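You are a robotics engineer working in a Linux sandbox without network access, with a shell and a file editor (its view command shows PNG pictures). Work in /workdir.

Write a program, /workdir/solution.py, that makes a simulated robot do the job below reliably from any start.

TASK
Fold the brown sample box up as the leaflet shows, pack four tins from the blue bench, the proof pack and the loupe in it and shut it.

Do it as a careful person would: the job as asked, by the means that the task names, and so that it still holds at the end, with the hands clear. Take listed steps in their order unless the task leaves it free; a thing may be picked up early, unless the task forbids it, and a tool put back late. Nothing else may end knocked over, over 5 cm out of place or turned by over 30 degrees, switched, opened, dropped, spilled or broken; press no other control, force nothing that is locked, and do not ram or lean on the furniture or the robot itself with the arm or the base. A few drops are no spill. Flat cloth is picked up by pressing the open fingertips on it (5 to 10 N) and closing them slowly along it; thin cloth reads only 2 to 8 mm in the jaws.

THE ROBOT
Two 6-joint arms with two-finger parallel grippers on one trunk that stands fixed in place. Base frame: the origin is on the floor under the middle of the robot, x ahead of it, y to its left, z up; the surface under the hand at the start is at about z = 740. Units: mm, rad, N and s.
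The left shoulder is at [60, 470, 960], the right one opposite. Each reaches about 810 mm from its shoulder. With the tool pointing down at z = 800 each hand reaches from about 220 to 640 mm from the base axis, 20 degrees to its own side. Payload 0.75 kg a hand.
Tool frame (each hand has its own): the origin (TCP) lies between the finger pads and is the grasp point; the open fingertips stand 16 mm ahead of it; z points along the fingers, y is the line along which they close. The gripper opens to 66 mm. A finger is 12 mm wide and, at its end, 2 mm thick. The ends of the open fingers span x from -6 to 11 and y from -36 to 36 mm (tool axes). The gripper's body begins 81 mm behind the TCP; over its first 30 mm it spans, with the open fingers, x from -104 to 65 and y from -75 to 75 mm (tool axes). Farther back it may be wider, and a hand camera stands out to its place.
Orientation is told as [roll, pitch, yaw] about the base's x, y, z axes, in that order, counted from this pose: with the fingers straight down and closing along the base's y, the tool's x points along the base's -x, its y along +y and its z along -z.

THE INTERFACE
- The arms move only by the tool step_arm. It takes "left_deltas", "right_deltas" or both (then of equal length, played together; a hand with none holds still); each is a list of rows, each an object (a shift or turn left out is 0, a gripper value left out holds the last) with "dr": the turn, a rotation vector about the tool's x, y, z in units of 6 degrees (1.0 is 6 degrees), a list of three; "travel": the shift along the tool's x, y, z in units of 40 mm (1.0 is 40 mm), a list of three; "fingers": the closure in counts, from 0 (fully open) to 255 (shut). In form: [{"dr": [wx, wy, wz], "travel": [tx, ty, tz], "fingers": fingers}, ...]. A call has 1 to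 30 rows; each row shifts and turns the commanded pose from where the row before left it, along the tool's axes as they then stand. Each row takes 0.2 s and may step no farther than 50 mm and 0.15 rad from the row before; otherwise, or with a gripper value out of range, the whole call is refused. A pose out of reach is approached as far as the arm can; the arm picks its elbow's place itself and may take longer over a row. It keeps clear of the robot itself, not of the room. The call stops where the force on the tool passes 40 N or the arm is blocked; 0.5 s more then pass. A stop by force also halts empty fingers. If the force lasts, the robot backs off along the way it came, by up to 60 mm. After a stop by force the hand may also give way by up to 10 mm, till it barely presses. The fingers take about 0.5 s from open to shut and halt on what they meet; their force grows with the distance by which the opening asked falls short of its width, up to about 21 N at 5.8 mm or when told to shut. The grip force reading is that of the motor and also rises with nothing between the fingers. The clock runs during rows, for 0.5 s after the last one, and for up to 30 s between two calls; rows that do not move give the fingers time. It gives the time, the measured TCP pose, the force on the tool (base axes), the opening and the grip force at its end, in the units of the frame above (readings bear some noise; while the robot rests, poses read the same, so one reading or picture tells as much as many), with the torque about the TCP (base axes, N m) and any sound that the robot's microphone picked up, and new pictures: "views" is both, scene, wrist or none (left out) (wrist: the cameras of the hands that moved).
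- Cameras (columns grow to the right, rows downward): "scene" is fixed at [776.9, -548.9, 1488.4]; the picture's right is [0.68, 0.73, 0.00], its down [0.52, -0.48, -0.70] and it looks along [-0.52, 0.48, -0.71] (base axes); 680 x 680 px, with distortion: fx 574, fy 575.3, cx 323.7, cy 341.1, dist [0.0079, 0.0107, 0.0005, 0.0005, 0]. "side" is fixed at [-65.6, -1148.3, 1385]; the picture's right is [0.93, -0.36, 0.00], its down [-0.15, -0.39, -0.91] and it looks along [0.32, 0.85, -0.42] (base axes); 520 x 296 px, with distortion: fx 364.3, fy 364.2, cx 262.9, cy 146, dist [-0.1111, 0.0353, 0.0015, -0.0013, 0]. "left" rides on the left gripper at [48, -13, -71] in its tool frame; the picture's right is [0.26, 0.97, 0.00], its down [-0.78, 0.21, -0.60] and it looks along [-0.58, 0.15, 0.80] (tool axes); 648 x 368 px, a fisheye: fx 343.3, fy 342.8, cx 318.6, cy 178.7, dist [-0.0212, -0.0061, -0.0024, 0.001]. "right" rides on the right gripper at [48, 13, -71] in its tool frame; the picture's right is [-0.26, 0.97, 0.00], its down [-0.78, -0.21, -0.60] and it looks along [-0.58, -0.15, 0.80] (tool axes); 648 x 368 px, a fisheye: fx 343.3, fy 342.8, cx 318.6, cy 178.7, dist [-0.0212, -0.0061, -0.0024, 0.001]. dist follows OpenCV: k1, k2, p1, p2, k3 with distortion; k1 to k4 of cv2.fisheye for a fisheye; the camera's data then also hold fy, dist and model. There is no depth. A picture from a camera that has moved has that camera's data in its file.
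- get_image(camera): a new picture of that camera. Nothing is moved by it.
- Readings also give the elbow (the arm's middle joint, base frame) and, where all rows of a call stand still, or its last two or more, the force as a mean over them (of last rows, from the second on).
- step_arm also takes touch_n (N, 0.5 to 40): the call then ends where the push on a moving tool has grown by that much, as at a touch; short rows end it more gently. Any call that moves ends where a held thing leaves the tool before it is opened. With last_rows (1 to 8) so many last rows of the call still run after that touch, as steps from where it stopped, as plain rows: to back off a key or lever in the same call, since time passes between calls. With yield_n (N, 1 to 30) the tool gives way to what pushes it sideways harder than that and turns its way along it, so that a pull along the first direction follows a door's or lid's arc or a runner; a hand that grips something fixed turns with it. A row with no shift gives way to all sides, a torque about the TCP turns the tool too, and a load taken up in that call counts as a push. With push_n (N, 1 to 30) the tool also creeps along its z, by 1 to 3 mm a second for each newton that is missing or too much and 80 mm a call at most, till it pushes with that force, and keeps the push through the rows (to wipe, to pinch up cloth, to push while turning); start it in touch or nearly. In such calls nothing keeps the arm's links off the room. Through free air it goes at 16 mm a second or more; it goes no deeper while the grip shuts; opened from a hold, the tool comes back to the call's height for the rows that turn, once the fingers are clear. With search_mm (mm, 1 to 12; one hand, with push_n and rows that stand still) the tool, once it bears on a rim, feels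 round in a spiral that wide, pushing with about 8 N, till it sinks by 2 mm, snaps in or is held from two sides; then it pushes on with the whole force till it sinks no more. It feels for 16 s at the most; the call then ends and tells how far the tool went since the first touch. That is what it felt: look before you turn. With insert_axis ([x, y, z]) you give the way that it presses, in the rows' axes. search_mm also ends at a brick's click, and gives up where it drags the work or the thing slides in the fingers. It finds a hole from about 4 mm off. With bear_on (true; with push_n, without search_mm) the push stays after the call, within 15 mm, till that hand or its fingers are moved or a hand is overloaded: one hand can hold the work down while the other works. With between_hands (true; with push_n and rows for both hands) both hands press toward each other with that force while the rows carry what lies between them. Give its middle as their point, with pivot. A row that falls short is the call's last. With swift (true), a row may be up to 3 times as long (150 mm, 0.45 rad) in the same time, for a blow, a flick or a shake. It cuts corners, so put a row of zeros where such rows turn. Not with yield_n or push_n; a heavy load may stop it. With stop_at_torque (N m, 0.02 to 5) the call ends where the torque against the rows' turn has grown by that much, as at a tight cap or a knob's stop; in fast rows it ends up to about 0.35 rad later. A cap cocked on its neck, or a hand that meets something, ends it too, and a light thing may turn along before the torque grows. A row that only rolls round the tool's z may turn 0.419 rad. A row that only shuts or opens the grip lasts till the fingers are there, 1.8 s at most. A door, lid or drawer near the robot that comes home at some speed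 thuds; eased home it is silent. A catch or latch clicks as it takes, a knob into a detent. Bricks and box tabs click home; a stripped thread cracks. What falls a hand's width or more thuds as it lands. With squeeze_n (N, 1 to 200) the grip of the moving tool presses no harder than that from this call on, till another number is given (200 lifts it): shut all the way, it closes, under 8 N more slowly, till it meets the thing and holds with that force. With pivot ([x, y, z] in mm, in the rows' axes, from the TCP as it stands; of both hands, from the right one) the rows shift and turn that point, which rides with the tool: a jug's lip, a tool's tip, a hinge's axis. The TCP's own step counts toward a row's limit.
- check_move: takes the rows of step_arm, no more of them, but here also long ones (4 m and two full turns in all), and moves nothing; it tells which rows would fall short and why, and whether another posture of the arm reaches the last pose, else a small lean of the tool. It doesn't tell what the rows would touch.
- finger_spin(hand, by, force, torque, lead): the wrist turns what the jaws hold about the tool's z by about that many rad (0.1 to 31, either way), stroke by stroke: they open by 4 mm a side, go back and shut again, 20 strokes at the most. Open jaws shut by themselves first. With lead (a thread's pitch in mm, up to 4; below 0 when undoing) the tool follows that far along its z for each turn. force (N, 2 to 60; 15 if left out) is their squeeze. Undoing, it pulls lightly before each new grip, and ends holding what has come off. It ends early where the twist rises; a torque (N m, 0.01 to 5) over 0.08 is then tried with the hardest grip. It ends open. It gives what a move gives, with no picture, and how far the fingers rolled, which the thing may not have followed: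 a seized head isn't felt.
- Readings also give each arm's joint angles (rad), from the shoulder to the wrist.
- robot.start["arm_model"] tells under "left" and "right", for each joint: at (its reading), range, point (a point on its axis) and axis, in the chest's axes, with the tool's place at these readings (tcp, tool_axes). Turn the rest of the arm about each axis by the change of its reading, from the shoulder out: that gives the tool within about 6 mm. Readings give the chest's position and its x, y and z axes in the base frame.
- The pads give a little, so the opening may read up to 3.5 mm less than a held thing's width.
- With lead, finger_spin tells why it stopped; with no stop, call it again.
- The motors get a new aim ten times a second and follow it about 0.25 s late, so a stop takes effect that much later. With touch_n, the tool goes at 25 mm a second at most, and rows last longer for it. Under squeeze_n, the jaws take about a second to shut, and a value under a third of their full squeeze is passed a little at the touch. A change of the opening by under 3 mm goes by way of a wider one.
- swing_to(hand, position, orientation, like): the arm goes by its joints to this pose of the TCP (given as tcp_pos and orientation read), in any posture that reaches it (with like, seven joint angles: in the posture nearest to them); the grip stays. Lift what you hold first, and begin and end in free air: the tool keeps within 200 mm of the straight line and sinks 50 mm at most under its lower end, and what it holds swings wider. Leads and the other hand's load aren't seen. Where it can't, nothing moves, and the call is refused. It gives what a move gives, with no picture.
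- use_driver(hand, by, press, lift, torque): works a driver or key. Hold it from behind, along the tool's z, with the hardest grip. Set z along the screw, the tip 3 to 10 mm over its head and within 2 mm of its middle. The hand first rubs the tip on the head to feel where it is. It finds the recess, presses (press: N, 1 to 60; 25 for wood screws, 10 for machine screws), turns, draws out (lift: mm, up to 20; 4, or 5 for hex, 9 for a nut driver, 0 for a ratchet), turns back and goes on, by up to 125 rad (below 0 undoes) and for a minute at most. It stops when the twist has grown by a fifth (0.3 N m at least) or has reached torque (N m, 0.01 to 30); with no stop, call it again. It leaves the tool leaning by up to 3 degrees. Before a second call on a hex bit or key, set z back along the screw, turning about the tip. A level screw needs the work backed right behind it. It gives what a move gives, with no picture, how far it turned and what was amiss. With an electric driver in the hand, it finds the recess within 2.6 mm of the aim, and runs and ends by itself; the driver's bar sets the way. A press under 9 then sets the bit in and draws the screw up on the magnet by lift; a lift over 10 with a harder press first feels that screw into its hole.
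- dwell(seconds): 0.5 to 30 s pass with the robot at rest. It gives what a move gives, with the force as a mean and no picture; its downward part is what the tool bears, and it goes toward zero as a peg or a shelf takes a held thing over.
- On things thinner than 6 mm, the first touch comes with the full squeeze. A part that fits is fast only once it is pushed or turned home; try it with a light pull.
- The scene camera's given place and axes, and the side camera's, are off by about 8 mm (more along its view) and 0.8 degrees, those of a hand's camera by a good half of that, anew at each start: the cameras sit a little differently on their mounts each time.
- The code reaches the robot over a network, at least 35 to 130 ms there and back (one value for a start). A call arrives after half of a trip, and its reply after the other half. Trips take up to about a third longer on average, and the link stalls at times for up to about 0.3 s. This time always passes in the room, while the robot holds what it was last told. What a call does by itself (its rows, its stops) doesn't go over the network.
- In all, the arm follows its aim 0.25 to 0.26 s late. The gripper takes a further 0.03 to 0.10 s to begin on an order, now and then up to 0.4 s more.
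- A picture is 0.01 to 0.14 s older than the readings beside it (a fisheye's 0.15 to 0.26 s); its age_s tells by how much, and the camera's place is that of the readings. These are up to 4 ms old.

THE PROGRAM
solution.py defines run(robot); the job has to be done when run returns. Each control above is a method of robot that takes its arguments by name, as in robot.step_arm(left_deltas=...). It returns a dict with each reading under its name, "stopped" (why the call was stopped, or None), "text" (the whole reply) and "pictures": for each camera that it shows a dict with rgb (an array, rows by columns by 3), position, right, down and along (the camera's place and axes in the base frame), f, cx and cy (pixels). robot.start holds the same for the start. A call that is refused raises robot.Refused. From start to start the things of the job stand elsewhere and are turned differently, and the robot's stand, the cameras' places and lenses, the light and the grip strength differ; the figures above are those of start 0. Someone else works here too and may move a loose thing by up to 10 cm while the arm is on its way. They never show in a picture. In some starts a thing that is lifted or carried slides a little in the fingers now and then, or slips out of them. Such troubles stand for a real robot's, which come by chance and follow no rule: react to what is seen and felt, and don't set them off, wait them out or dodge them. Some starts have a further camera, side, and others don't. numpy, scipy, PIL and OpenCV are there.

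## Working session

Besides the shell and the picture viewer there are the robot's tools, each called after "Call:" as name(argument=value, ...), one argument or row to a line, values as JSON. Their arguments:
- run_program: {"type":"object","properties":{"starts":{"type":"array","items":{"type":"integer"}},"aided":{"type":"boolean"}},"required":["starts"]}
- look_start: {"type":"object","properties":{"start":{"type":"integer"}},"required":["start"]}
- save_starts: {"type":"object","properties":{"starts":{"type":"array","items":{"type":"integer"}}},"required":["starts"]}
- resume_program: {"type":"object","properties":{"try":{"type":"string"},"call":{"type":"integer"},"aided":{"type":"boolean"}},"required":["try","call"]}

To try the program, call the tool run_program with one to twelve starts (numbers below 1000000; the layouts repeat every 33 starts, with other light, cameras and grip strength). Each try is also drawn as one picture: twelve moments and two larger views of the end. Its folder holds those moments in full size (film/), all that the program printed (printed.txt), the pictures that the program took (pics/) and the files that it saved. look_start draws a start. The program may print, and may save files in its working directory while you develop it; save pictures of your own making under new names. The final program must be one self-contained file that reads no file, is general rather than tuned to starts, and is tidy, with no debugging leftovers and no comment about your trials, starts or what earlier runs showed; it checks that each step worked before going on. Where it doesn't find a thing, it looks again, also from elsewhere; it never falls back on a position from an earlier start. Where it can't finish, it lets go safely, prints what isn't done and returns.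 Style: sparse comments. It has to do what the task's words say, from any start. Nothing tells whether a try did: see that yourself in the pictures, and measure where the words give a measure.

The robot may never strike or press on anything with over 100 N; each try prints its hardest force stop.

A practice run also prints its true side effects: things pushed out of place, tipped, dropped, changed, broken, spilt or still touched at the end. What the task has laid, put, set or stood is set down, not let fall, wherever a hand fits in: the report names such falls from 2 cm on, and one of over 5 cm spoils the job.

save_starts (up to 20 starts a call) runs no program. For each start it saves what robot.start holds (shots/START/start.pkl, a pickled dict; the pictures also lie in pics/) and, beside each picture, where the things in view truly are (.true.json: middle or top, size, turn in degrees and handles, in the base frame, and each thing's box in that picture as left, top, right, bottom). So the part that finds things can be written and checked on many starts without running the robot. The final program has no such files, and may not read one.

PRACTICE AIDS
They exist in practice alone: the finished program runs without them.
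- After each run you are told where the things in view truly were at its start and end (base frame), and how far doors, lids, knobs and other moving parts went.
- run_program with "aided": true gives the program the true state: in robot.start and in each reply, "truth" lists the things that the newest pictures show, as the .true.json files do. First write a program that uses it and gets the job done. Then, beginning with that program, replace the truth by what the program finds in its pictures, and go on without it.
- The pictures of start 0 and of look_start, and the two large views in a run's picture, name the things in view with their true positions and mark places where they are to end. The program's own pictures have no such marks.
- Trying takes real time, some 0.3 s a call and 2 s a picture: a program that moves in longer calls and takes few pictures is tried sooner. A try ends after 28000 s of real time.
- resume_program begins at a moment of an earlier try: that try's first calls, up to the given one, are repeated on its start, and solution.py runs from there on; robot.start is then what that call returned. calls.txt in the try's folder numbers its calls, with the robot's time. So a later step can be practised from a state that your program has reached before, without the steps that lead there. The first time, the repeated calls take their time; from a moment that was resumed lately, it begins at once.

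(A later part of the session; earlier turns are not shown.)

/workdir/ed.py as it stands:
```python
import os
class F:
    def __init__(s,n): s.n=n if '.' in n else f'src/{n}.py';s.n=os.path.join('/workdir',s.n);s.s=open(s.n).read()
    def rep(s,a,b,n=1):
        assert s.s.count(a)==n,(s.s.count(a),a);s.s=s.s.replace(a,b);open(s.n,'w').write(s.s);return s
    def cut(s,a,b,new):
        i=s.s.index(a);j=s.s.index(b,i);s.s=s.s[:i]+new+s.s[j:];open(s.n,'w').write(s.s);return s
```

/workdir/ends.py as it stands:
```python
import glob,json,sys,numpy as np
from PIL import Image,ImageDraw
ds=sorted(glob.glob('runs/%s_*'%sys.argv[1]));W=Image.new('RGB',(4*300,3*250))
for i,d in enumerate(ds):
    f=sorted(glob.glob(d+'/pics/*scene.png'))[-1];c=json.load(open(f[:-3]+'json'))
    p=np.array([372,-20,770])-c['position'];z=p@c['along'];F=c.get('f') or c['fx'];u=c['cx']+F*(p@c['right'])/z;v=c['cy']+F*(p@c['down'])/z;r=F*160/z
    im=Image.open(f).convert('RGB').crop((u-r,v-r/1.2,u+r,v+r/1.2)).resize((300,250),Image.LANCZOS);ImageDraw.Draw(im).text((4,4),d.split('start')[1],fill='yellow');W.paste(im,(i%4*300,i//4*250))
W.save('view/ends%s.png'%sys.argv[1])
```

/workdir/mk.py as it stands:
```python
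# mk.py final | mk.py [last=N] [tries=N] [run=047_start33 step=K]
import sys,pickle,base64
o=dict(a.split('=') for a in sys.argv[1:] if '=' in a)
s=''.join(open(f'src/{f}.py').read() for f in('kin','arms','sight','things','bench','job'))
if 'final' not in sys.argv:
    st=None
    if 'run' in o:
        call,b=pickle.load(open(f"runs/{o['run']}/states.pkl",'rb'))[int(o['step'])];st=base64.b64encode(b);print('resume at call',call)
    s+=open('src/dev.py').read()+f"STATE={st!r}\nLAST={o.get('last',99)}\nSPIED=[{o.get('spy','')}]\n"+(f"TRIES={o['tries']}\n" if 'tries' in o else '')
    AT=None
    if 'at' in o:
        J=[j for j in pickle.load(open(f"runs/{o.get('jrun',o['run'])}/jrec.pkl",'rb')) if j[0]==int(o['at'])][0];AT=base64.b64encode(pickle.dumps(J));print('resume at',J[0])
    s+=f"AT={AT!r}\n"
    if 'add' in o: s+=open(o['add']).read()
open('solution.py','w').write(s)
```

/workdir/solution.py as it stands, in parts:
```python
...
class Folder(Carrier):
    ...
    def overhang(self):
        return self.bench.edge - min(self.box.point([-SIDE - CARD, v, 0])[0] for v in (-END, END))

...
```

Call:
resume_program(
  try="079_start324",
  call=470,
  aided=true,
)

```text
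start 324: the program ran to its end; ended at 1109 s after 48 calls; force stops 0; side effects: none; picture: runs/084_start324/film.png
truly, at the start (base frame, mm): brown sample box middle [423.0, 84.0, 741.0], turned 0.0 degrees; tin middle [604.0, -103.0, 749.0], turned 104.0 degrees; brown sample box inside top [423.0, 85.0, 743.0], turned 0.0 degrees; tin middle [374.0, -194.0, 749.0], turned 58.0 degrees; tin middle [420.0, 426.0, 749.0], turned 139.0 degrees; tin middle [580.0, 398.0, 749.0], turned -49.0 degrees; proof pack middle [489.0, -158.0, 749.0], turned 63.0 degrees; loupe middle [578.0, 505.0, 749.0], turned 180.0 degrees; brown sample box left front ear middle [304.0, -22.0, 741.0], turned to -0.0 degrees (shut 90.0, open 0.0); brown sample box front wall middle [423.0, -21.0, 741.0], turned to -0.0 degrees (shut 90.0, open 0.0); brown sample box wall top middle [422.0, -47.0, 741.0], turned to -0.0 degrees (shut 90.0, open 0.0); brown sample box inner wall middle [422.0, -72.0, 741.0], turned to 0.0 degrees (shut 90.0, open 0.0); brown sample box left side middle [304.0, 84.0, 741.0], turned to 0.0 degrees (shut 90.0, open 0.0); brown sample box right front ear middle [542.0, -24.0, 741.0], turned to -0.0 degrees (shut 90.0, open 0.0); brown sample box left back ear middle [305.0, 188.0, 741.0], turned to 0.0 degrees (shut 90.0, open 0.0); brown sample box right side middle [542.0, 83.0, 741.0], turned to 0.0 degrees (shut 90.0, open 0.0)
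truly, at the end (base frame, mm): brown sample box middle [401.0, -9.0, 741.0], turned 3.0 degrees; tin middle [457.0, -30.0, 752.0], turned 45.0 degrees; brown sample box inside top [401.0, -7.0, 743.0], turned 3.0 degrees; tin middle [346.0, -38.0, 752.0], turned -83.0 degrees; tin middle [400.0, 25.0, 752.0], turned -154.0 degrees; tin middle [352.0, 21.0, 752.0], turned -9.0 degrees; proof pack middle [402.0, -38.0, 752.0], turned 93.0 degrees; loupe middle [449.0, 24.0, 752.0], turned -172.0 degrees; brown sample box wall top middle [405.0, -88.0, 787.0], turned to 89.1 degrees (shut 90.0, open 0.0); brown sample box left front ear middle [337.0, -91.0, 763.0], turned to 89.6 degrees (shut 90.0, open 0.0); brown sample box front wall middle [405.0, -91.0, 764.0], turned to 89.4 degrees (shut 90.0, open 0.0); brown sample box inner wall middle [405.0, -84.0, 765.0], turned to 90.0 degrees (shut 90.0, open 0.0); brown sample box back wall middle [396.0, 73.0, 764.0], turned to 88.3 degrees (shut 90.0, open 0.0); brown sample box lid flap middle [404.0, -80.0, 762.0], turned to 85.7 degrees (shut 90.0, open 0.0); brown sample box left back ear middle [326.0, 65.0, 763.0], turned to 89.5 degrees (shut 90.0, open 0.0); brown sample box right back ear middle [468.0, 73.0, 764.0], turned to 89.4 degrees (shut 90.0, open 0.0)
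truly, parts that move: brown sample box left front ear turns from 90 (shut) to 0 (open) degrees: -0 at the start, -37.9 to 109.3 on the way, 89.6 at the end; brown sample box front wall turns from 90 (shut) to 0 (open) degrees: -0 at the start, -0 to 90.5 on the way, 89.4 at the end; brown sample box wall top turns from 90 (shut) to 0 (open) degrees: -0 at the start, -0 to 97.4 on the way, 89.1 at the end; brown sample box inner wall turns from 90 (shut) to 0 (open) degrees: 0 at the start, 0 to 109.3 on the way, 90 at the end; brown sample box left side turns from 90 (shut) to 0 (open) degrees: 0 at the start, 0 to 148.9 on the way, 91.5 at the end; brown sample box right front ear turns from 90 (shut) to 0 (open) degrees: -0 at the start, -6.5 to 109.8 on the way, 89.6 at the end; brown sample box left back ear turns from 90 (shut) to 0 (open) degrees: 0 at the start, -37.9 to 153.8 on the way, 89.5 at the end; brown sample box right side turns from 90 (shut) to 0 (open) degrees: 0 at the start, 0 to 137.6 on the way, 89.1 at the end
END OK 1109 s
```

```bash
cd /workdir && awk '/STEP 21/,0' runs/084_start324/log.txt | cut -c1-220; grep -B2 "STEP 21" runs/084_start324/log.txt | cut -c1-200
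```

```text
STEP 21 push the box in from the edge of the bench call 513
514 1098s push_in:4 R(-122,-0,92) e(-3.9,-0.3,-1.8) F(-4,-9,2) w65.9 | box 365 -16 741 y2 t0 flap=86 inner=90 lid=94 nbe=90 nfe=90 ns=90 nw=88 top=89
515 1099s push_in:5 R(-122,-0,32) e(-3.0,0.2,-1.7) F(1,1,5) w65.9 | box 365 -16 741 y2 t0 flap=86 inner=90 lid=94 nbe=90 nfe=90 ns=90 nw=88 top=89
516 1103s push_in:6 R(-64,-0,32) e(-8.3,3.6,-0.1) F(-9,-11,5) w65.9 | box 401 -9 741 y3 t0 flap=86 inner=90 lid=94 nbe=90 nfe=90 ns=91 nw=88 top=89
517 1106s push_in:7 R(-78,-0,92) e(-1.5,0.8,-1.9) F(0,1,-7) w65.9 | box 401 -9 741 y3 t0 flap=86 inner=90 lid=94 nbe=90 nfe=90 ns=92 nw=88 top=89
518 1109s locate:2>look:2 R(-59,-278,219) e(-0.8,0.3,0.6) F(8,5,-0) w65.9 | box 401 -9 741 y3 t0 back=88 fbe=89 flap=86 front=89 inner=90 nbe=90 nfe=90 top=89
  LOC (398.5,-1.7,3.6) back=89 fbe=90 ffe=90 flap=90 front=90 fs=90 fw=90 inner=90 lid=96 nbe=90 nfe=90 ns=90 nw=90 top=90 mis 0.017 [266, 193, 177]
  TRU box 401 -9 741 y3 t0 back=88 fbe=89 flap=86 front=89 inner=90 nbe=90 nfe=90 top=89
  LOC (363.8,-9.7,2.2) back=89 fbe=90 ffe=90 flap=90 front=90 fs=89 fw=90 inner=90 lid=96 nbe=90 nfe=90 ns=88 nw=90 top=90 mis 0.015 [321, 198, 204]
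  TRU box 365 -16 741 y2 t0 back=88 fbe=89 ffe=90 flap=86 front=89 inner=90 nfe=90 top=89
STEP 21 push the box in from the edge of the bench call 513
```

```bash
cd /workdir && PYTHONPATH=. python3 -c "
from ed import F
F('job').rep('self.overhang() + 12','self.overhang() + 22')" && python3 mk.py final && cp solution.py final_v3.py && diff final_v2.py solution.py
```

```text
1827a1828,1842
>     def overhang(self):
>         return self.bench.edge - min(self.box.point([-SIDE - CARD, v, 0])[0] for v in (-END, END))
> 
>     def push_in(self):
>         if self.overhang() > 0:
>             way, go = X * (self.overhang() + 22), self.guide('right', pointing(X))
>             touch = np.array([-SIDE - 12, 0, 32])
>             self.rig.fly({'right': self.at(touch + [-14, 0, 60], pointing(X))}, opening=OPEN)
>             go(touch - X * 14, step=12)
>             go(touch + way, step=4, hold=1)
>             go(touch + way - X * 14, touch + way + [-14, 0, 60], step=12)
>             self.box.lay(self.box.place.value + way)
>             self.locate()
>             require(self.overhang() <= 0, 'it still juts out')
> 
1844a1860
>         yield 'push the box in from the edge of the bench', self.push_in, ()
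```

Call:
run_program(
  starts=[3300,3303,3306,3309,3312,3315,3318,3321,3324,3327,3330],
)

```text
start 3300: the program ran to its end; ended at 1143 s after 530 calls; force stops 0; side effects: none; picture: runs/085_start3300/film.png
truly, at the start (base frame, mm): brown sample box middle [365.0, -95.0, 741.0], turned -15.0 degrees; tin middle [272.0, -374.0, 749.0], turned -65.0 degrees; brown sample box inside top [365.0, -93.0, 743.0], turned -15.0 degrees; tin middle [366.0, 284.0, 749.0], turned -168.0 degrees; tin middle [504.0, 264.0, 749.0], turned -177.0 degrees; tin middle [528.0, -269.0, 749.0], turned 114.0 degrees; proof pack middle [374.0, -394.0, 749.0], turned -131.0 degrees; loupe middle [298.0, 236.0, 749.0], turned -70.0 degrees; brown sample box left back ear middle [278.0, 37.0, 741.0], turned to 0.0 degrees (shut 90.0, open 0.0); brown sample box left lid wing middle [314.0, 133.0, 741.0], turned to 0.0 degrees (shut 90.0, open 0.0); brown sample box inner wall middle [323.0, -245.0, 741.0], turned to 0.0 degrees (shut 90.0, open 0.0); brown sample box wall top middle [330.0, -220.0, 741.0], turned to -0.0 degrees (shut 90.0, open 0.0); brown sample box front wall middle [337.0, -195.0, 741.0], turned to -0.0 degrees (shut 90.0, open 0.0); brown sample box back wall middle [392.0, 6.0, 741.0], turned to -0.0 degrees (shut 90.0, open 0.0); brown sample box left side middle [250.0, -63.0, 741.0], turned to 0.0 degrees (shut 90.0, open 0.0); brown sample box right front ear middle [451.0, -229.0, 741.0], turned to -0.0 degrees (shut 90.0, open 0.0)
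truly, at the end (base frame, mm): brown sample box middle [378.0, -17.0, 741.0], turned 3.0 degrees; tin middle [327.0, 16.0, 752.0], turned -125.0 degrees; brown sample box inside top [378.0, -16.0, 743.0], turned 3.0 degrees; tin middle [376.0, 19.0, 752.0], turned 119.0 degrees; tin middle [321.0, -39.0, 752.0], turned 102.0 degrees; tin middle [437.0, -34.0, 752.0], turned 87.0 degrees; proof pack middle [380.0, -45.0, 752.0], turned -87.0 degrees; loupe middle [425.0, 13.0, 752.0], turned -101.0 degrees; brown sample box wall top middle [381.0, -96.0, 787.0], turned to 87.5 degrees (shut 90.0, open 0.0); brown sample box front wall middle [381.0, -99.0, 764.0], turned to 89.3 degrees (shut 90.0, open 0.0); brown sample box inner wall middle [381.0, -92.0, 765.0], turned to 91.6 degrees (shut 90.0, open 0.0); brown sample box left front ear middle [313.0, -99.0, 764.0], turned to 89.6 degrees (shut 90.0, open 0.0); brown sample box lid flap middle [381.0, -88.0, 762.0], turned to 87.8 degrees (shut 90.0, open 0.0); scrap tray middle [410.0, 475.0, 752.0], turned -93.0 degrees; brown sample box right front ear middle [449.0, -93.0, 764.0], turned to 89.6 degrees (shut 90.0, open 0.0); brown sample box back wall middle [374.0, 64.0, 764.0], turned to 90.0 degrees (shut 90.0, open 0.0)
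truly, parts that move: brown sample box left back ear turns from 90 (shut) to 0 (open) degrees: 0 at the start, -26.6 to 154.1 on the way, 89.6 at the end; brown sample box left lid wing turns from 90 (shut) to 0 (open) degrees: 0 at the start, 0 to 134.5 on the way, 86.9 at the end; brown sample box inner wall turns from 90 (shut) to 0 (open) degrees: 0 at the start, 0 to 110 on the way, 91.6 at the end; brown sample box wall top turns from 90 (shut) to 0 (open) degrees: -0 at the start, -0 to 97.3 on the way, 87.5 at the end; brown sample box front wall turns from 90 (shut) to 0 (open) degrees: -0 at the start, -0 to 90.5 on the way, 89.3 at the end; brown sample box back wall turns from 90 (shut) to 0 (open) degrees: -0 at the start, -1.4 to 90.6 on the way, 90 at the end; brown sample box left side turns from 90 (shut) to 0 (open) degrees: 0 at the start, 0 to 145.6 on the way, 89.1 at the end; brown sample box right front ear turns from 90 (shut) to 0 (open) degrees: -0 at the start, -12.2 to 108.1 on the way, 89.6 at the end
Attempt 1 to pack thing 5 of 6 failed: the tin is not in the jaws
The box is folded, packed and shut.

start 3303: the program ran to its end; ended at 1113 s after 515 calls; force stops 0; side effects: none; picture: runs/085_start3303/film.png
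truly, at the start (base frame, mm): brown sample box middle [401.0, -100.0, 741.0], turned -7.0 degrees; tin middle [353.0, 257.0, 749.0], turned -160.0 degrees; brown sample box inside top [401.0, -98.0, 743.0], turned -7.0 degrees; tin middle [328.0, -354.0, 749.0], turned -96.0 degrees; tin middle [481.0, 353.0, 749.0], turned -58.0 degrees; tin middle [575.0, -289.0, 749.0], turned -62.0 degrees; proof pack middle [475.0, -388.0, 749.0], turned -69.0 degrees; loupe middle [435.0, 277.0, 749.0], turned 3.0 degrees; brown sample box front wall middle [387.0, -203.0, 741.0], turned to -0.0 degrees (shut 90.0, open 0.0); brown sample box wall top middle [384.0, -229.0, 741.0], turned to -0.0 degrees (shut 90.0, open 0.0); brown sample box inner wall middle [380.0, -254.0, 741.0], turned to 0.0 degrees (shut 90.0, open 0.0); brown sample box left front ear middle [269.0, -190.0, 741.0], turned to -0.0 degrees (shut 90.0, open 0.0); brown sample box left lid wing middle [319.0, 119.0, 741.0], turned to 0.0 degrees (shut 90.0, open 0.0); brown sample box right front ear middle [505.0, -221.0, 741.0], turned to -0.0 degrees (shut 90.0, open 0.0); brown sample box left side middle [282.0, -84.0, 741.0], turned to 0.0 degrees (shut 90.0, open 0.0); brown sample box lid middle [427.0, 102.0, 741.0], turned to 0.0 degrees (shut 90.0, open 0.0)
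truly, at the end (base frame, mm): brown sample box middle [370.0, -30.0, 741.0], turned -1.0 degrees; tin middle [416.0, 0.0, 752.0], turned -175.0 degrees; brown sample box inside top [370.0, -29.0, 743.0], turned -1.0 degrees; tin middle [313.0, -50.0, 752.0], turned -73.0 degrees; tin middle [425.0, -54.0, 752.0], turned -111.0 degrees; tin middle [321.0, 12.0, 752.0], turned -20.0 degrees; proof pack middle [369.0, -58.0, 752.0], turned -90.0 degrees; loupe middle [372.0, 1.0, 752.0], turned -63.0 degrees; brown sample box wall top middle [369.0, -109.0, 787.0], turned to 89.6 degrees (shut 90.0, open 0.0); brown sample box front wall middle [369.0, -112.0, 764.0], turned to 89.3 degrees (shut 90.0, open 0.0); brown sample box inner wall middle [369.0, -105.0, 764.0], turned to 89.5 degrees (shut 90.0, open 0.0); brown sample box left front ear middle [301.0, -108.0, 764.0], turned to 89.6 degrees (shut 90.0, open 0.0); brown sample box lid flap middle [369.0, -101.0, 762.0], turned to 87.0 degrees (shut 90.0, open 0.0); brown sample box right front ear middle [438.0, -110.0, 764.0], turned to 89.6 degrees (shut 90.0, open 0.0); scrap tray middle [460.0, 475.0, 752.0], turned -93.0 degrees; brown sample box back wall middle [371.0, 51.0, 764.0], turned to 89.4 degrees (shut 90.0, open 0.0)
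truly, parts that move: brown sample box front wall turns from 90 (shut) to 0 (open) degrees: -0 at the start, -0 to 90.5 on the way, 89.3 at the end; brown sample box wall top turns from 90 (shut) to 0 (open) degrees: -0 at the start, -0 to 95.4 on the way, 89.6 at the end; brown sample box inner wall turns from 90 (shut) to 0 (open) degrees: 0 at the start, 0 to 110.1 on the way, 89.5 at the end; brown sample box left front ear turns from 90 (shut) to 0 (open) degrees: -0 at the start, -24 to 108.4 on the way, 89.6 at the end; brown sample box left lid wing turns from 90 (shut) to 0 (open) degrees: 0 at the start, 0 to 136.9 on the way, 87.4 at the end; brown sample box right front ear turns from 90 (shut) to 0 (open) degrees: -0 at the start, -13.4 to 107 on the way, 89.6 at the end; brown sample box left side turns from 90 (shut) to 0 (open) degrees: 0 at the start, 0 to 144.6 on the way, 89.7 at the end; brown sample box lid turns from 90 (shut) to 0 (open) degrees: 0 at the start, -6.9 to 93.1 on the way, 93.1 at the end
The box is folded, packed and shut.

start 3306: the program ran to its end; ended at 1127 s after 508 calls; force stops 0; side effects: none; picture: runs/085_start3306/film.png
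truly, at the start (base frame, mm): brown sample box middle [395.0, 62.0, 741.0], turned -11.0 degrees; tin middle [562.0, 471.0, 749.0], turned 85.0 degrees; brown sample box inside top [395.0, 63.0, 743.0], turned -11.0 degrees; tin middle [488.0, 460.0, 749.0], turned -28.0 degrees; tin middle [361.0, -196.0, 749.0], turned 87.0 degrees; tin middle [554.0, -180.0, 749.0], turned -7.0 degrees; proof pack middle [437.0, -246.0, 749.0], turned 16.0 degrees; loupe middle [391.0, 458.0, 749.0], turned 125.0 degrees; brown sample box left lid wing middle [329.0, 285.0, 741.0], turned to 0.0 degrees (shut 90.0, open 0.0); brown sample box lid middle [435.0, 261.0, 741.0], turned to 0.0 degrees (shut 90.0, open 0.0); brown sample box left back ear middle [299.0, 187.0, 741.0], turned to 0.0 degrees (shut 90.0, open 0.0); brown sample box back wall middle [415.0, 164.0, 741.0], turned to -0.0 degrees (shut 90.0, open 0.0); brown sample box lid flap middle [454.0, 353.0, 741.0], turned to 0.0 degrees (shut 90.0, open 0.0); brown sample box right lid wing middle [543.0, 242.0, 741.0], turned to 0.0 degrees (shut 90.0, open 0.0); brown sample box left side middle [278.0, 85.0, 741.0], turned to 0.0 degrees (shut 90.0, open 0.0); brown sample box left front ear middle [257.0, -19.0, 741.0], turned to -0.0 degrees (shut 90.0, open 0.0)
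truly, at the end (base frame, mm): brown sample box middle [371.0, -13.0, 741.0], turned 1.0 degrees; tin middle [314.0, -36.0, 752.0], turned 78.0 degrees; brown sample box inside top [371.0, -12.0, 743.0], turned 1.0 degrees; tin middle [424.0, -33.0, 752.0], turned 4.0 degrees; tin middle [325.0, 24.0, 752.0], turned -71.0 degrees; tin middle [419.0, 26.0, 752.0], turned -50.0 degrees; proof pack middle [373.0, -37.0, 752.0], turned 92.0 degrees; loupe middle [374.0, 18.0, 752.0], turned 53.0 degrees; brown sample box wall top middle [372.0, -92.0, 787.0], turned to 89.1 degrees (shut 90.0, open 0.0); brown sample box front wall middle [372.0, -95.0, 764.0], turned to 89.3 degrees (shut 90.0, open 0.0); brown sample box inner wall middle [372.0, -88.0, 765.0], turned to 90.0 degrees (shut 90.0, open 0.0); brown sample box left front ear middle [304.0, -92.0, 764.0], turned to 89.6 degrees (shut 90.0, open 0.0); brown sample box lid flap middle [371.0, -85.0, 762.0], turned to 88.3 degrees (shut 90.0, open 0.0); brown sample box right front ear middle [440.0, -91.0, 764.0], turned to 89.6 degrees (shut 90.0, open 0.0); brown sample box back wall middle [370.0, 68.0, 764.0], turned to 90.5 degrees (shut 90.0, open 0.0); brown sample box left back ear middle [299.0, 64.0, 764.0], turned to 90.0 degrees (shut 90.0, open 0.0)
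truly, parts that move: brown sample box left lid wing turns from 90 (shut) to 0 (open) degrees: 0 at the start, 0 to 134.6 on the way, 87.5 at the end; brown sample box lid turns from 90 (shut) to 0 (open) degrees: 0 at the start, -8.5 to 92 on the way, 92 at the end; brown sample box left back ear turns from 90 (shut) to 0 (open) degrees: 0 at the start, -27.3 to 154.5 on the way, 90 at the end; brown sample box back wall turns from 90 (shut) to 0 (open) degrees: -0 at the start, -1.3 to 90.6 on the way, 90.5 at the end; brown sample box lid flap turns from 90 (shut) to 0 (open) degrees: 0 at the start, -28.4 to 129.5 on the way, 88.3 at the end; brown sample box right lid wing turns from 90 (shut) to 0 (open) degrees: 0 at the start, 0 to 135.2 on the way, 86.9 at the end; brown sample box left side turns from 90 (shut) to 0 (open) degrees: 0 at the start, 0 to 145.9 on the way, 89.8 at the end; brown sample box left front ear turns from 90 (shut) to 0 (open) degrees: -0 at the start, -27.3 to 106 on the way, 89.6 at the end
Attempt 1 to pack thing 2 of 6 failed: the tin is not in the jaws
The box is folded, packed and shut.

start 3309: the program ran to its end; ended at 1098 s after 514 calls; force stops 0; side effects: none; picture: runs/085_start3309/film.png
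truly, at the start (base frame, mm): brown sample box middle [402.0, 24.0, 741.0], turned -34.0 degrees; tin middle [539.0, -272.0, 749.0], turned 26.0 degrees; brown sample box inside top [403.0, 25.0, 743.0], turned -34.0 degrees; tin middle [515.0, 409.0, 749.0], turned -36.0 degrees; tin middle [302.0, 278.0, 749.0], turned -175.0 degrees; tin middle [278.0, -181.0, 749.0], turned -61.0 degrees; proof pack middle [293.0, -299.0, 749.0], turned 29.0 degrees; loupe middle [285.0, 373.0, 749.0], turned -5.0 degrees; brown sample box inner wall middle [315.0, -105.0, 741.0], turned to 0.0 degrees (shut 90.0, open 0.0); brown sample box wall top middle [329.0, -84.0, 741.0], turned to -0.0 degrees (shut 90.0, open 0.0); brown sample box front wall middle [344.0, -63.0, 741.0], turned to -0.0 degrees (shut 90.0, open 0.0); brown sample box left lid wing middle [427.0, 256.0, 741.0], turned to 0.0 degrees (shut 90.0, open 0.0); brown sample box right front ear middle [441.0, -131.0, 741.0], turned to -0.0 degrees (shut 90.0, open 0.0); brown sample box lid flap middle [569.0, 271.0, 741.0], turned to 0.0 degrees (shut 90.0, open 0.0); brown sample box left front ear middle [244.0, 2.0, 741.0], turned to -0.0 degrees (shut 90.0, open 0.0); brown sample box lid middle [516.0, 192.0, 741.0], turned to 0.0 degrees (shut 90.0, open 0.0)
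truly, at the end (base frame, mm): brown sample box middle [359.0, -1.0, 741.0], turned 0.0 degrees; tin middle [359.0, 36.0, 752.0], turned 137.0 degrees; brown sample box inside top [359.0, 1.0, 743.0], turned 0.0 degrees; tin middle [301.0, -24.0, 752.0], turned -80.0 degrees; tin middle [422.0, -22.0, 752.0], turned 13.0 degrees; tin middle [409.0, 34.0, 752.0], turned -58.0 degrees; proof pack middle [362.0, -25.0, 752.0], turned -1.0 degrees; loupe middle [305.0, 36.0, 752.0], turned 38.0 degrees; brown sample box wall top middle [360.0, -79.0, 787.0], turned to 88.5 degrees (shut 90.0, open 0.0); brown sample box front wall middle [360.0, -83.0, 764.0], turned to 89.3 degrees (shut 90.0, open 0.0); brown sample box back wall middle [359.0, 81.0, 764.0], turned to 88.9 degrees (shut 90.0, open 0.0); brown sample box inner wall middle [360.0, -76.0, 765.0], turned to 90.6 degrees (shut 90.0, open 0.0); brown sample box lid flap middle [360.0, -72.0, 762.0], turned to 86.4 degrees (shut 90.0, open 0.0); brown sample box left front ear middle [292.0, -80.0, 764.0], turned to 89.6 degrees (shut 90.0, open 0.0); brown sample box right front ear middle [428.0, -79.0, 764.0], turned to 89.6 degrees (shut 90.0, open 0.0); brown sample box left back ear middle [288.0, 77.0, 764.0], turned to 89.5 degrees (shut 90.0, open 0.0)
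truly, parts that move: brown sample box inner wall turns from 90 (shut) to 0 (open) degrees: 0 at the start, 0 to 109.4 on the way, 90.6 at the end; brown sample box wall top turns from 90 (shut) to 0 (open) degrees: -0 at the start, -0 to 93.3 on the way, 88.5 at the end; brown sample box front wall turns from 90 (shut) to 0 (open) degrees: -0 at the start, -0 to 90.6 on the way, 89.3 at the end; brown sample box left lid wing turns from 90 (shut) to 0 (open) degrees: 0 at the start, 0 to 135.3 on the way, 87.3 at the end; brown sample box right front ear turns from 90 (shut) to 0 (open) degrees: -0 at the start, -13.7 to 109.2 on the way, 89.6 at the end; brown sample box lid flap turns from 90 (shut) to 0 (open) degrees: 0 at the start, -13.7 to 129.3 on the way, 86.4 at the end; brown sample box left front ear turns from 90 (shut) to 0 (open) degrees: -0 at the start, -32.7 to 110 on the way, 89.6 at the end; brown sample box lid turns from 90 (shut) to 0 (open) degrees: 0 at the start, -5.9 to 93.5 on the way, 93.5 at the end
Attempt 1 to make room round the blank failed: the tin is not in the jaws
The box is folded, packed and shut.

start 3312: the program ran to its end; ended at 1089 s after 516 calls; force stops 0; side effects: none; picture: runs/085_start3312/film.png
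truly, at the start (base frame, mm): brown sample box middle [403.0, 59.0, 741.0], turned -4.0 degrees; tin middle [356.0, 454.0, 749.0], turned 130.0 degrees; brown sample box inside top [403.0, 60.0, 743.0], turned -4.0 degrees; tin middle [455.0, 487.0, 749.0], turned -124.0 degrees; tin middle [346.0, -216.0, 749.0], turned -84.0 degrees; tin middle [536.0, -143.0, 749.0], turned -111.0 degrees; proof pack middle [456.0, -172.0, 749.0], turned 94.0 degrees; loupe middle [518.0, 411.0, 749.0], turned -50.0 degrees; brown sample box lid middle [417.0, 261.0, 741.0], turned to 0.0 degrees (shut 90.0, open 0.0); brown sample box lid flap middle [423.0, 356.0, 741.0], turned to 0.0 degrees (shut 90.0, open 0.0); brown sample box left lid wing middle [308.0, 272.0, 741.0], turned to 0.0 degrees (shut 90.0, open 0.0); brown sample box right lid wing middle [526.0, 257.0, 741.0], turned to 0.0 degrees (shut 90.0, open 0.0); brown sample box back wall middle [410.0, 163.0, 741.0], turned to -0.0 degrees (shut 90.0, open 0.0); brown sample box left back ear middle [292.0, 170.0, 741.0], turned to 0.0 degrees (shut 90.0, open 0.0); brown sample box right back ear middle [529.0, 154.0, 741.0], turned to 0.0 degrees (shut 90.0, open 0.0); leaflet middle [717.0, 183.0, 873.0], turned -91.0 degrees
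truly, at the end (base frame, mm): brown sample box middle [366.0, -10.0, 741.0], turned 0.0 degrees; tin middle [312.0, -32.0, 752.0], turned -110.0 degrees; brown sample box inside top [366.0, -8.0, 743.0], turned 0.0 degrees; tin middle [422.0, -32.0, 752.0], turned -124.0 degrees; tin middle [318.0, 23.0, 752.0], turned 178.0 degrees; tin middle [412.0, 17.0, 752.0], turned -147.0 degrees; proof pack middle [366.0, -37.0, 752.0], turned 90.0 degrees; loupe middle [367.0, 23.0, 752.0], turned 17.0 degrees; brown sample box wall top middle [366.0, -88.0, 787.0], turned to 89.1 degrees (shut 90.0, open 0.0); brown sample box front wall middle [366.0, -92.0, 764.0], turned to 89.3 degrees (shut 90.0, open 0.0); brown sample box back wall middle [367.0, 72.0, 764.0], turned to 90.1 degrees (shut 90.0, open 0.0); brown sample box inner wall middle [366.0, -84.0, 765.0], turned to 90.0 degrees (shut 90.0, open 0.0); brown sample box left front ear middle [298.0, -88.0, 764.0], turned to 89.6 degrees (shut 90.0, open 0.0); brown sample box lid flap middle [366.0, -81.0, 762.0], turned to 87.8 degrees (shut 90.0, open 0.0); brown sample box right front ear middle [434.0, -89.0, 764.0], turned to 89.6 degrees (shut 90.0, open 0.0); brown sample box left back ear middle [296.0, 69.0, 764.0], turned to 90.0 degrees (shut 90.0, open 0.0)
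truly, parts that move: brown sample box lid turns from 90 (shut) to 0 (open) degrees: 0 at the start, -6.6 to 92.4 on the way, 92.4 at the end; brown sample box lid flap turns from 90 (shut) to 0 (open) degrees: 0 at the start, -26.9 to 129.4 on the way, 87.8 at the end; brown sample box left lid wing turns from 90 (shut) to 0 (open) degrees: 0 at the start, 0 to 134.9 on the way, 87.4 at the end; brown sample box right lid wing turns from 90 (shut) to 0 (open) degrees: 0 at the start, 0 to 135.3 on the way, 86.8 at the end; brown sample box back wall turns from 90 (shut) to 0 (open) degrees: -0 at the start, -1.3 to 90.6 on the way, 90.1 at the end; brown sample box left back ear turns from 90 (shut) to 0 (open) degrees: 0 at the start, -28.2 to 154.2 on the way, 90 at the end; brown sample box right back ear turns from 90 (shut) to 0 (open) degrees: 0 at the start, -13.8 to 154.3 on the way, 89.6 at the end; brown sample box inner wall turns from 90 (shut) to 0 (open) degrees: 0 at the start, 0 to 109.8 on the way, 90 at the end
The box is folded, packed and shut.

start 3315: the program ran to its end; ended at 1088 s after 484 calls; force stops 0; side effects: none; picture: runs/085_start3315/film.png
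truly, at the start (base frame, mm): brown sample box middle [392.0, -33.0, 741.0], turned 11.0 degrees; tin middle [380.0, -249.0, 749.0], turned 96.0 degrees; brown sample box inside top [391.0, -32.0, 743.0], turned 11.0 degrees; tin middle [325.0, 343.0, 749.0], turned 44.0 degrees; tin middle [430.0, 363.0, 749.0], turned -28.0 degrees; tin middle [573.0, -215.0, 749.0], turned 139.0 degrees; proof pack middle [373.0, -324.0, 749.0], turned 125.0 degrees; loupe middle [573.0, 354.0, 749.0], turned 126.0 degrees; brown sample box lid middle [353.0, 166.0, 741.0], turned to 0.0 degrees (shut 90.0, open 0.0); brown sample box lid flap middle [335.0, 259.0, 741.0], turned to 0.0 degrees (shut 90.0, open 0.0); brown sample box right lid wing middle [459.0, 190.0, 741.0], turned to 0.0 degrees (shut 90.0, open 0.0); brown sample box back wall middle [372.0, 69.0, 741.0], turned to -0.0 degrees (shut 90.0, open 0.0); brown sample box left front ear middle [295.0, -161.0, 741.0], turned to -0.0 degrees (shut 90.0, open 0.0); brown sample box left lid wing middle [245.0, 148.0, 741.0], turned to 0.0 degrees (shut 90.0, open 0.0); brown sample box left side middle [275.0, -56.0, 741.0], turned to 0.0 degrees (shut 90.0, open 0.0); brown sample box front wall middle [412.0, -136.0, 741.0], turned to -0.0 degrees (shut 90.0, open 0.0)
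truly, at the end (base frame, mm): brown sample box middle [377.0, -28.0, 741.0], turned -3.0 degrees; tin middle [318.0, -46.0, 752.0], turned 82.0 degrees; brown sample box inside top [377.0, -27.0, 743.0], turned -3.0 degrees; tin middle [433.0, -54.0, 752.0], turned 120.0 degrees; tin middle [379.0, 11.0, 752.0], turned -28.0 degrees; tin middle [331.0, 2.0, 752.0], turned 20.0 degrees; proof pack middle [378.0, -49.0, 752.0], turned 87.0 degrees; loupe middle [430.0, 1.0, 752.0], turned 96.0 degrees; brown sample box wall top middle [372.0, -107.0, 787.0], turned to 90.2 degrees (shut 90.0, open 0.0); brown sample box front wall middle [372.0, -110.0, 764.0], turned to 89.3 degrees (shut 90.0, open 0.0); brown sample box inner wall middle [372.0, -103.0, 764.0], turned to 88.9 degrees (shut 90.0, open 0.0); brown sample box lid flap middle [372.0, -100.0, 762.0], turned to 88.0 degrees (shut 90.0, open 0.0); brown sample box left front ear middle [304.0, -103.0, 764.0], turned to 89.6 degrees (shut 90.0, open 0.0); brown sample box right front ear middle [440.0, -111.0, 764.0], turned to 89.6 degrees (shut 90.0, open 0.0); brown sample box back wall middle [381.0, 53.0, 764.0], turned to 90.2 degrees (shut 90.0, open 0.0); brown sample box left back ear middle [310.0, 54.0, 764.0], turned to 89.7 degrees (shut 90.0, open 0.0)
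truly, parts that move: brown sample box lid turns from 90 (shut) to 0 (open) degrees: 0 at the start, -6.4 to 92.3 on the way, 92.3 at the end; brown sample box lid flap turns from 90 (shut) to 0 (open) degrees: 0 at the start, -25.2 to 130.4 on the way, 88 at the end; brown sample box right lid wing turns from 90 (shut) to 0 (open) degrees: 0 at the start, 0 to 135.3 on the way, 87 at the end; brown sample box back wall turns from 90 (shut) to 0 (open) degrees: -0 at the start, -0.9 to 90.6 on the way, 90.2 at the end; brown sample box left front ear turns from 90 (shut) to 0 (open) degrees: -0 at the start, -37.1 to 109.7 on the way, 89.6 at the end; brown sample box left lid wing turns from 90 (shut) to 0 (open) degrees: 0 at the start, 0 to 136.2 on the way, 87.1 at the end; brown sample box left side turns from 90 (shut) to 0 (open) degrees: 0 at the start, 0 to 148.7 on the way, 89.4 at the end; brown sample box front wall turns from 90 (shut) to 0 (open) degrees: -0 at the start, -0 to 90.4 on the way, 89.3 at the end
Attempt 1 to pack thing 1 of 6 failed: the proof pack is gone from its place
The box is folded, packed and shut.

start 3318: the program ran to its end; ended at 1184 s after 550 calls; force stops 0; side effects: tin was let fall 5 cm into its place; picture: runs/085_start3318/film.png
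truly, at the start (base frame, mm): brown sample box middle [428.0, -139.0, 741.0], turned 21.0 degrees; tin middle [579.0, -366.0, 749.0], turned 93.0 degrees; brown sample box inside top [427.0, -137.0, 743.0], turned 21.0 degrees; tin middle [303.0, -449.0, 749.0], turned -114.0 degrees; tin middle [546.0, 106.0, 749.0], turned 69.0 degrees; tin middle [327.0, 226.0, 749.0], turned 141.0 degrees; proof pack middle [469.0, -414.0, 749.0], turned -82.0 degrees; loupe middle [502.0, 184.0, 749.0], turned -93.0 degrees; brown sample box left lid wing middle [253.0, 15.0, 741.0], turned to 0.0 degrees (shut 90.0, open 0.0); brown sample box left back ear middle [280.0, -84.0, 741.0], turned to 0.0 degrees (shut 90.0, open 0.0); brown sample box lid middle [356.0, 51.0, 741.0], turned to 0.0 degrees (shut 90.0, open 0.0); brown sample box left front ear middle [355.0, -281.0, 741.0], turned to -0.0 degrees (shut 90.0, open 0.0); brown sample box back wall middle [391.0, -42.0, 741.0], turned to -0.0 degrees (shut 90.0, open 0.0); brown sample box left side middle [317.0, -181.0, 741.0], turned to 0.0 degrees (shut 90.0, open 0.0); brown sample box lid flap middle [322.0, 139.0, 741.0], turned to 0.0 degrees (shut 90.0, open 0.0); brown sample box front wall middle [465.0, -237.0, 741.0], turned to -0.0 degrees (shut 90.0, open 0.0)
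truly, at the end (base frame, mm): brown sample box middle [363.0, -27.0, 741.0], turned -1.0 degrees; tin middle [395.0, -8.0, 752.0], turned 64.0 degrees; brown sample box inside top [363.0, -25.0, 743.0], turned -1.0 degrees; tin middle [309.0, 4.0, 752.0], turned -173.0 degrees; tin middle [309.0, -45.0, 752.0], turned 87.0 degrees; tin middle [416.0, -48.0, 752.0], turned -123.0 degrees; proof pack middle [360.0, -56.0, 752.0], turned -90.0 degrees; loupe middle [350.0, 7.0, 752.0], turned -122.0 degrees; brown sample box wall top middle [362.0, -105.0, 787.0], turned to 90.6 degrees (shut 90.0, open 0.0); brown sample box front wall middle [362.0, -109.0, 764.0], turned to 89.3 degrees (shut 90.0, open 0.0); brown sample box inner wall middle [362.0, -101.0, 764.0], turned to 88.5 degrees (shut 90.0, open 0.0); brown sample box lid flap middle [362.0, -97.0, 762.0], turned to 85.5 degrees (shut 90.0, open 0.0); brown sample box left front ear middle [293.0, -104.0, 764.0], turned to 89.6 degrees (shut 90.0, open 0.0); brown sample box right front ear middle [430.0, -106.0, 764.0], turned to 89.6 degrees (shut 90.0, open 0.0); scrap tray middle [460.0, 425.0, 752.0], turned -93.0 degrees; brown sample box back wall middle [364.0, 56.0, 764.0], turned to 88.2 degrees (shut 90.0, open 0.0)
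truly, parts that move: brown sample box left lid wing turns from 90 (shut) to 0 (open) degrees: 0 at the start, 0 to 133.9 on the way, 87.3 at the end; brown sample box left back ear turns from 90 (shut) to 0 (open) degrees: 0 at the start, -29.7 to 154 on the way, 89.4 at the end; brown sample box lid turns from 90 (shut) to 0 (open) degrees: 0 at the start, -9.6 to 94.3 on the way, 94.3 at the end; brown sample box left front ear turns from 90 (shut) to 0 (open) degrees: -0 at the start, -29.7 to 111.6 on the way, 89.6 at the end; brown sample box back wall turns from 90 (shut) to 0 (open) degrees: -0 at the start, -0.5 to 90.6 on the way, 88.2 at the end; brown sample box left side turns from 90 (shut) to 0 (open) degrees: 0 at the start, 0 to 147 on the way, 89.5 at the end; brown sample box lid flap turns from 90 (shut) to 0 (open) degrees: 0 at the start, -28.1 to 129.2 on the way, 85.5 at the end; brown sample box front wall turns from 90 (shut) to 0 (open) degrees: -0 at the start, -0 to 92.1 on the way, 89.3 at the end
Attempt 1 to pack thing 4 of 6 failed: stopped in row 19 (left hand): the held thing left the tool; the commanded pose is now the measured one
The box is folded, packed and shut.

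start 3321: the program ran to its end; ended at 544 s after 258 calls; force stops 0; side effects: none; picture: runs/085_start3321/film.png
truly, at the start (base frame, mm): brown sample box middle [460.0, -37.0, 741.0], turned -10.0 degrees; tin middle [620.0, 338.0, 749.0], turned 77.0 degrees; brown sample box inside top [460.0, -36.0, 743.0], turned -10.0 degrees; tin middle [432.0, 351.0, 749.0], turned -55.0 degrees; tin middle [618.0, -253.0, 749.0], turned -117.0 degrees; tin middle [433.0, -306.0, 749.0], turned -42.0 degrees; proof pack middle [590.0, -346.0, 749.0], turned 175.0 degrees; loupe middle [500.0, 316.0, 749.0], turned 173.0 degrees; brown sample box left front ear middle [324.0, -122.0, 741.0], turned to -0.0 degrees (shut 90.0, open 0.0); brown sample box left side middle [342.0, -17.0, 741.0], turned to 0.0 degrees (shut 90.0, open 0.0); brown sample box front wall middle [442.0, -140.0, 741.0], turned to -0.0 degrees (shut 90.0, open 0.0); brown sample box wall top middle [437.0, -165.0, 741.0], turned to -0.0 degrees (shut 90.0, open 0.0); brown sample box inner wall middle [433.0, -190.0, 741.0], turned to 0.0 degrees (shut 90.0, open 0.0); brown sample box left back ear middle [360.0, 85.0, 741.0], turned to 0.0 degrees (shut 90.0, open 0.0); brown sample box left lid wing middle [388.0, 185.0, 741.0], turned to 0.0 degrees (shut 90.0, open 0.0); brown sample box back wall middle [478.0, 65.0, 741.0], turned to -0.0 degrees (shut 90.0, open 0.0)
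truly, at the end (base frame, mm): brown sample box middle [366.0, -8.0, 742.0], turned -1.0 degrees; tin middle [620.0, 338.0, 749.0], turned 77.0 degrees; brown sample box inside top [366.0, -7.0, 743.0], turned -1.0 degrees; tin middle [432.0, 351.0, 749.0], turned -55.0 degrees; tin middle [618.0, -253.0, 749.0], turned -117.0 degrees; tin middle [433.0, -306.0, 749.0], turned -42.0 degrees; proof pack middle [590.0, -346.0, 749.0], turned 175.0 degrees; loupe middle [525.0, 344.0, 749.0], turned 173.0 degrees; brown sample box lid flap middle [370.0, 290.0, 742.0], turned to 0.0 degrees (shut 90.0, open 0.0); brown sample box lid middle [369.0, 195.0, 741.0], turned to 0.0 degrees (shut 90.0, open 0.0); brown sample box inner wall middle [364.0, -164.0, 743.0], turned to -0.0 degrees (shut 90.0, open 0.0); brown sample box left lid wing middle [260.0, 199.0, 742.0], turned to 1.1 degrees (shut 90.0, open 0.0); brown sample box wall top middle [364.0, -138.0, 742.0], turned to 0.0 degrees (shut 90.0, open 0.0); brown sample box right lid wing middle [478.0, 196.0, 742.0], turned to 1.2 degrees (shut 90.0, open 0.0); brown sample box front wall middle [365.0, -113.0, 742.0], turned to 0.8 degrees (shut 90.0, open 0.0); brown sample box left front ear middle [261.0, -113.0, 764.0], turned to -11.5 degrees (shut 90.0, open 0.0)
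truly, parts that move: brown sample box left front ear turns from 90 (shut) to 0 (open) degrees: -0 at the start, -26.3 to 1.2 on the way, -11.5 at the end; brown sample box left side turns from 90 (shut) to 0 (open) degrees: 0 at the start, 0 to 145.5 on the way, 86.6 at the end; brown sample box front wall turns from 90 (shut) to 0 (open) degrees: -0 at the start, -0 to 1.2 on the way, 0.8 at the end; brown sample box wall top turns from 90 (shut) to 0 (open) degrees: -0 at the start, -0 to -0 on the way, 0 at the end; brown sample box inner wall turns from 90 (shut) to 0 (open) degrees: 0 at the start, 0 to 0 on the way, -0 at the end; brown sample box left back ear turns from 90 (shut) to 0 (open) degrees: 0 at the start, -26.3 to 154 on the way, 83.4 at the end; brown sample box left lid wing turns from 90 (shut) to 0 (open) degrees: 0 at the start, 0 to 1.4 on the way, 1.1 at the end; brown sample box back wall turns from 90 (shut) to 0 (open) degrees: -0 at the start, -1 to 13.2 on the way, -0 at the end
Attempt 1 to fold the far back ear in failed: the ear is not in the jaws
Attempt 2 to fold the far back ear in failed: the ear is not in the jaws
Attempt 3 to fold the far back ear in failed: the ear is not in the jaws
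Attempt 4 to fold the far back ear in failed: the ear is not in the jaws
Attempt 5 to fold the far back ear in failed: the ear is not in the jaws
Not done: fold the far back ear in; fold the near front ear in; fold the far front ear in; raise the front wall; roll the inner wall over; raise the back wall; fold the far wing in; fold the near wing in; fold the flap in; pack thing 1 of 6; pack thing 2 of 6; pack thing 3 of 6; pack thing 4 of 6; pack thing 5 of 6; pack thing 6 of 6; shut the lid; push the box in from the edge of the bench

start 3324: the program ran to its end; ended at 1029 s after 459 calls; force stops 0; side effects: none; picture: runs/085_start3324/film.png
truly, at the start (base frame, mm): brown sample box middle [358.0, -62.0, 741.0], turned -2.0 degrees; tin middle [462.0, -279.0, 749.0], turned -76.0 degrees; brown sample box inside top [358.0, -60.0, 743.0], turned -2.0 degrees; tin middle [549.0, -330.0, 749.0], turned 8.0 degrees; tin middle [270.0, 391.0, 749.0], turned 169.0 degrees; tin middle [610.0, 251.0, 749.0], turned -110.0 degrees; proof pack middle [386.0, -320.0, 749.0], turned 150.0 degrees; loupe middle [536.0, 337.0, 749.0], turned 175.0 degrees; brown sample box lid middle [363.0, 141.0, 741.0], turned to 0.0 degrees (shut 90.0, open 0.0); brown sample box lid flap middle [366.0, 236.0, 741.0], turned to 0.0 degrees (shut 90.0, open 0.0); brown sample box right lid wing middle [472.0, 141.0, 741.0], turned to 0.0 degrees (shut 90.0, open 0.0); brown sample box left lid wing middle [254.0, 147.0, 741.0], turned to 0.0 degrees (shut 90.0, open 0.0); brown sample box back wall middle [360.0, 42.0, 741.0], turned to -0.0 degrees (shut 90.0, open 0.0); brown sample box inner wall middle [353.0, -217.0, 741.0], turned to 0.0 degrees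 (shut 90.0, open 0.0); brown sample box wall top middle [354.0, -192.0, 741.0], turned to -0.0 degrees (shut 90.0, open 0.0); brown sample box front wall middle [355.0, -166.0, 741.0], turned to -0.0 degrees (shut 90.0, open 0.0)
truly, at the end (base frame, mm): brown sample box middle [366.0, -5.0, 741.0], turned 1.0 degrees; tin middle [308.0, -29.0, 752.0], turned -91.0 degrees; brown sample box inside top [366.0, -3.0, 743.0], turned 1.0 degrees; tin middle [424.0, -27.0, 752.0], turned 2.0 degrees; tin middle [366.0, 27.0, 752.0], turned -173.0 degrees; tin middle [413.0, 27.0, 752.0], turned 151.0 degrees; proof pack middle [366.0, -30.0, 752.0], turned 90.0 degrees; loupe middle [317.0, 27.0, 752.0], turned -148.0 degrees; brown sample box wall top middle [367.0, -83.0, 787.0], turned to 90.3 degrees (shut 90.0, open 0.0); brown sample box front wall middle [367.0, -87.0, 764.0], turned to 89.3 degrees (shut 90.0, open 0.0); brown sample box inner wall middle [367.0, -80.0, 764.0], turned to 88.8 degrees (shut 90.0, open 0.0); brown sample box left front ear middle [299.0, -84.0, 764.0], turned to 89.6 degrees (shut 90.0, open 0.0); brown sample box lid flap middle [367.0, -76.0, 762.0], turned to 87.8 degrees (shut 90.0, open 0.0); brown sample box right front ear middle [435.0, -83.0, 764.0], turned to 89.6 degrees (shut 90.0, open 0.0); brown sample box back wall middle [365.0, 77.0, 764.0], turned to 90.0 degrees (shut 90.0, open 0.0); brown sample box left back ear middle [294.0, 73.0, 764.0], turned to 90.0 degrees (shut 90.0, open 0.0)
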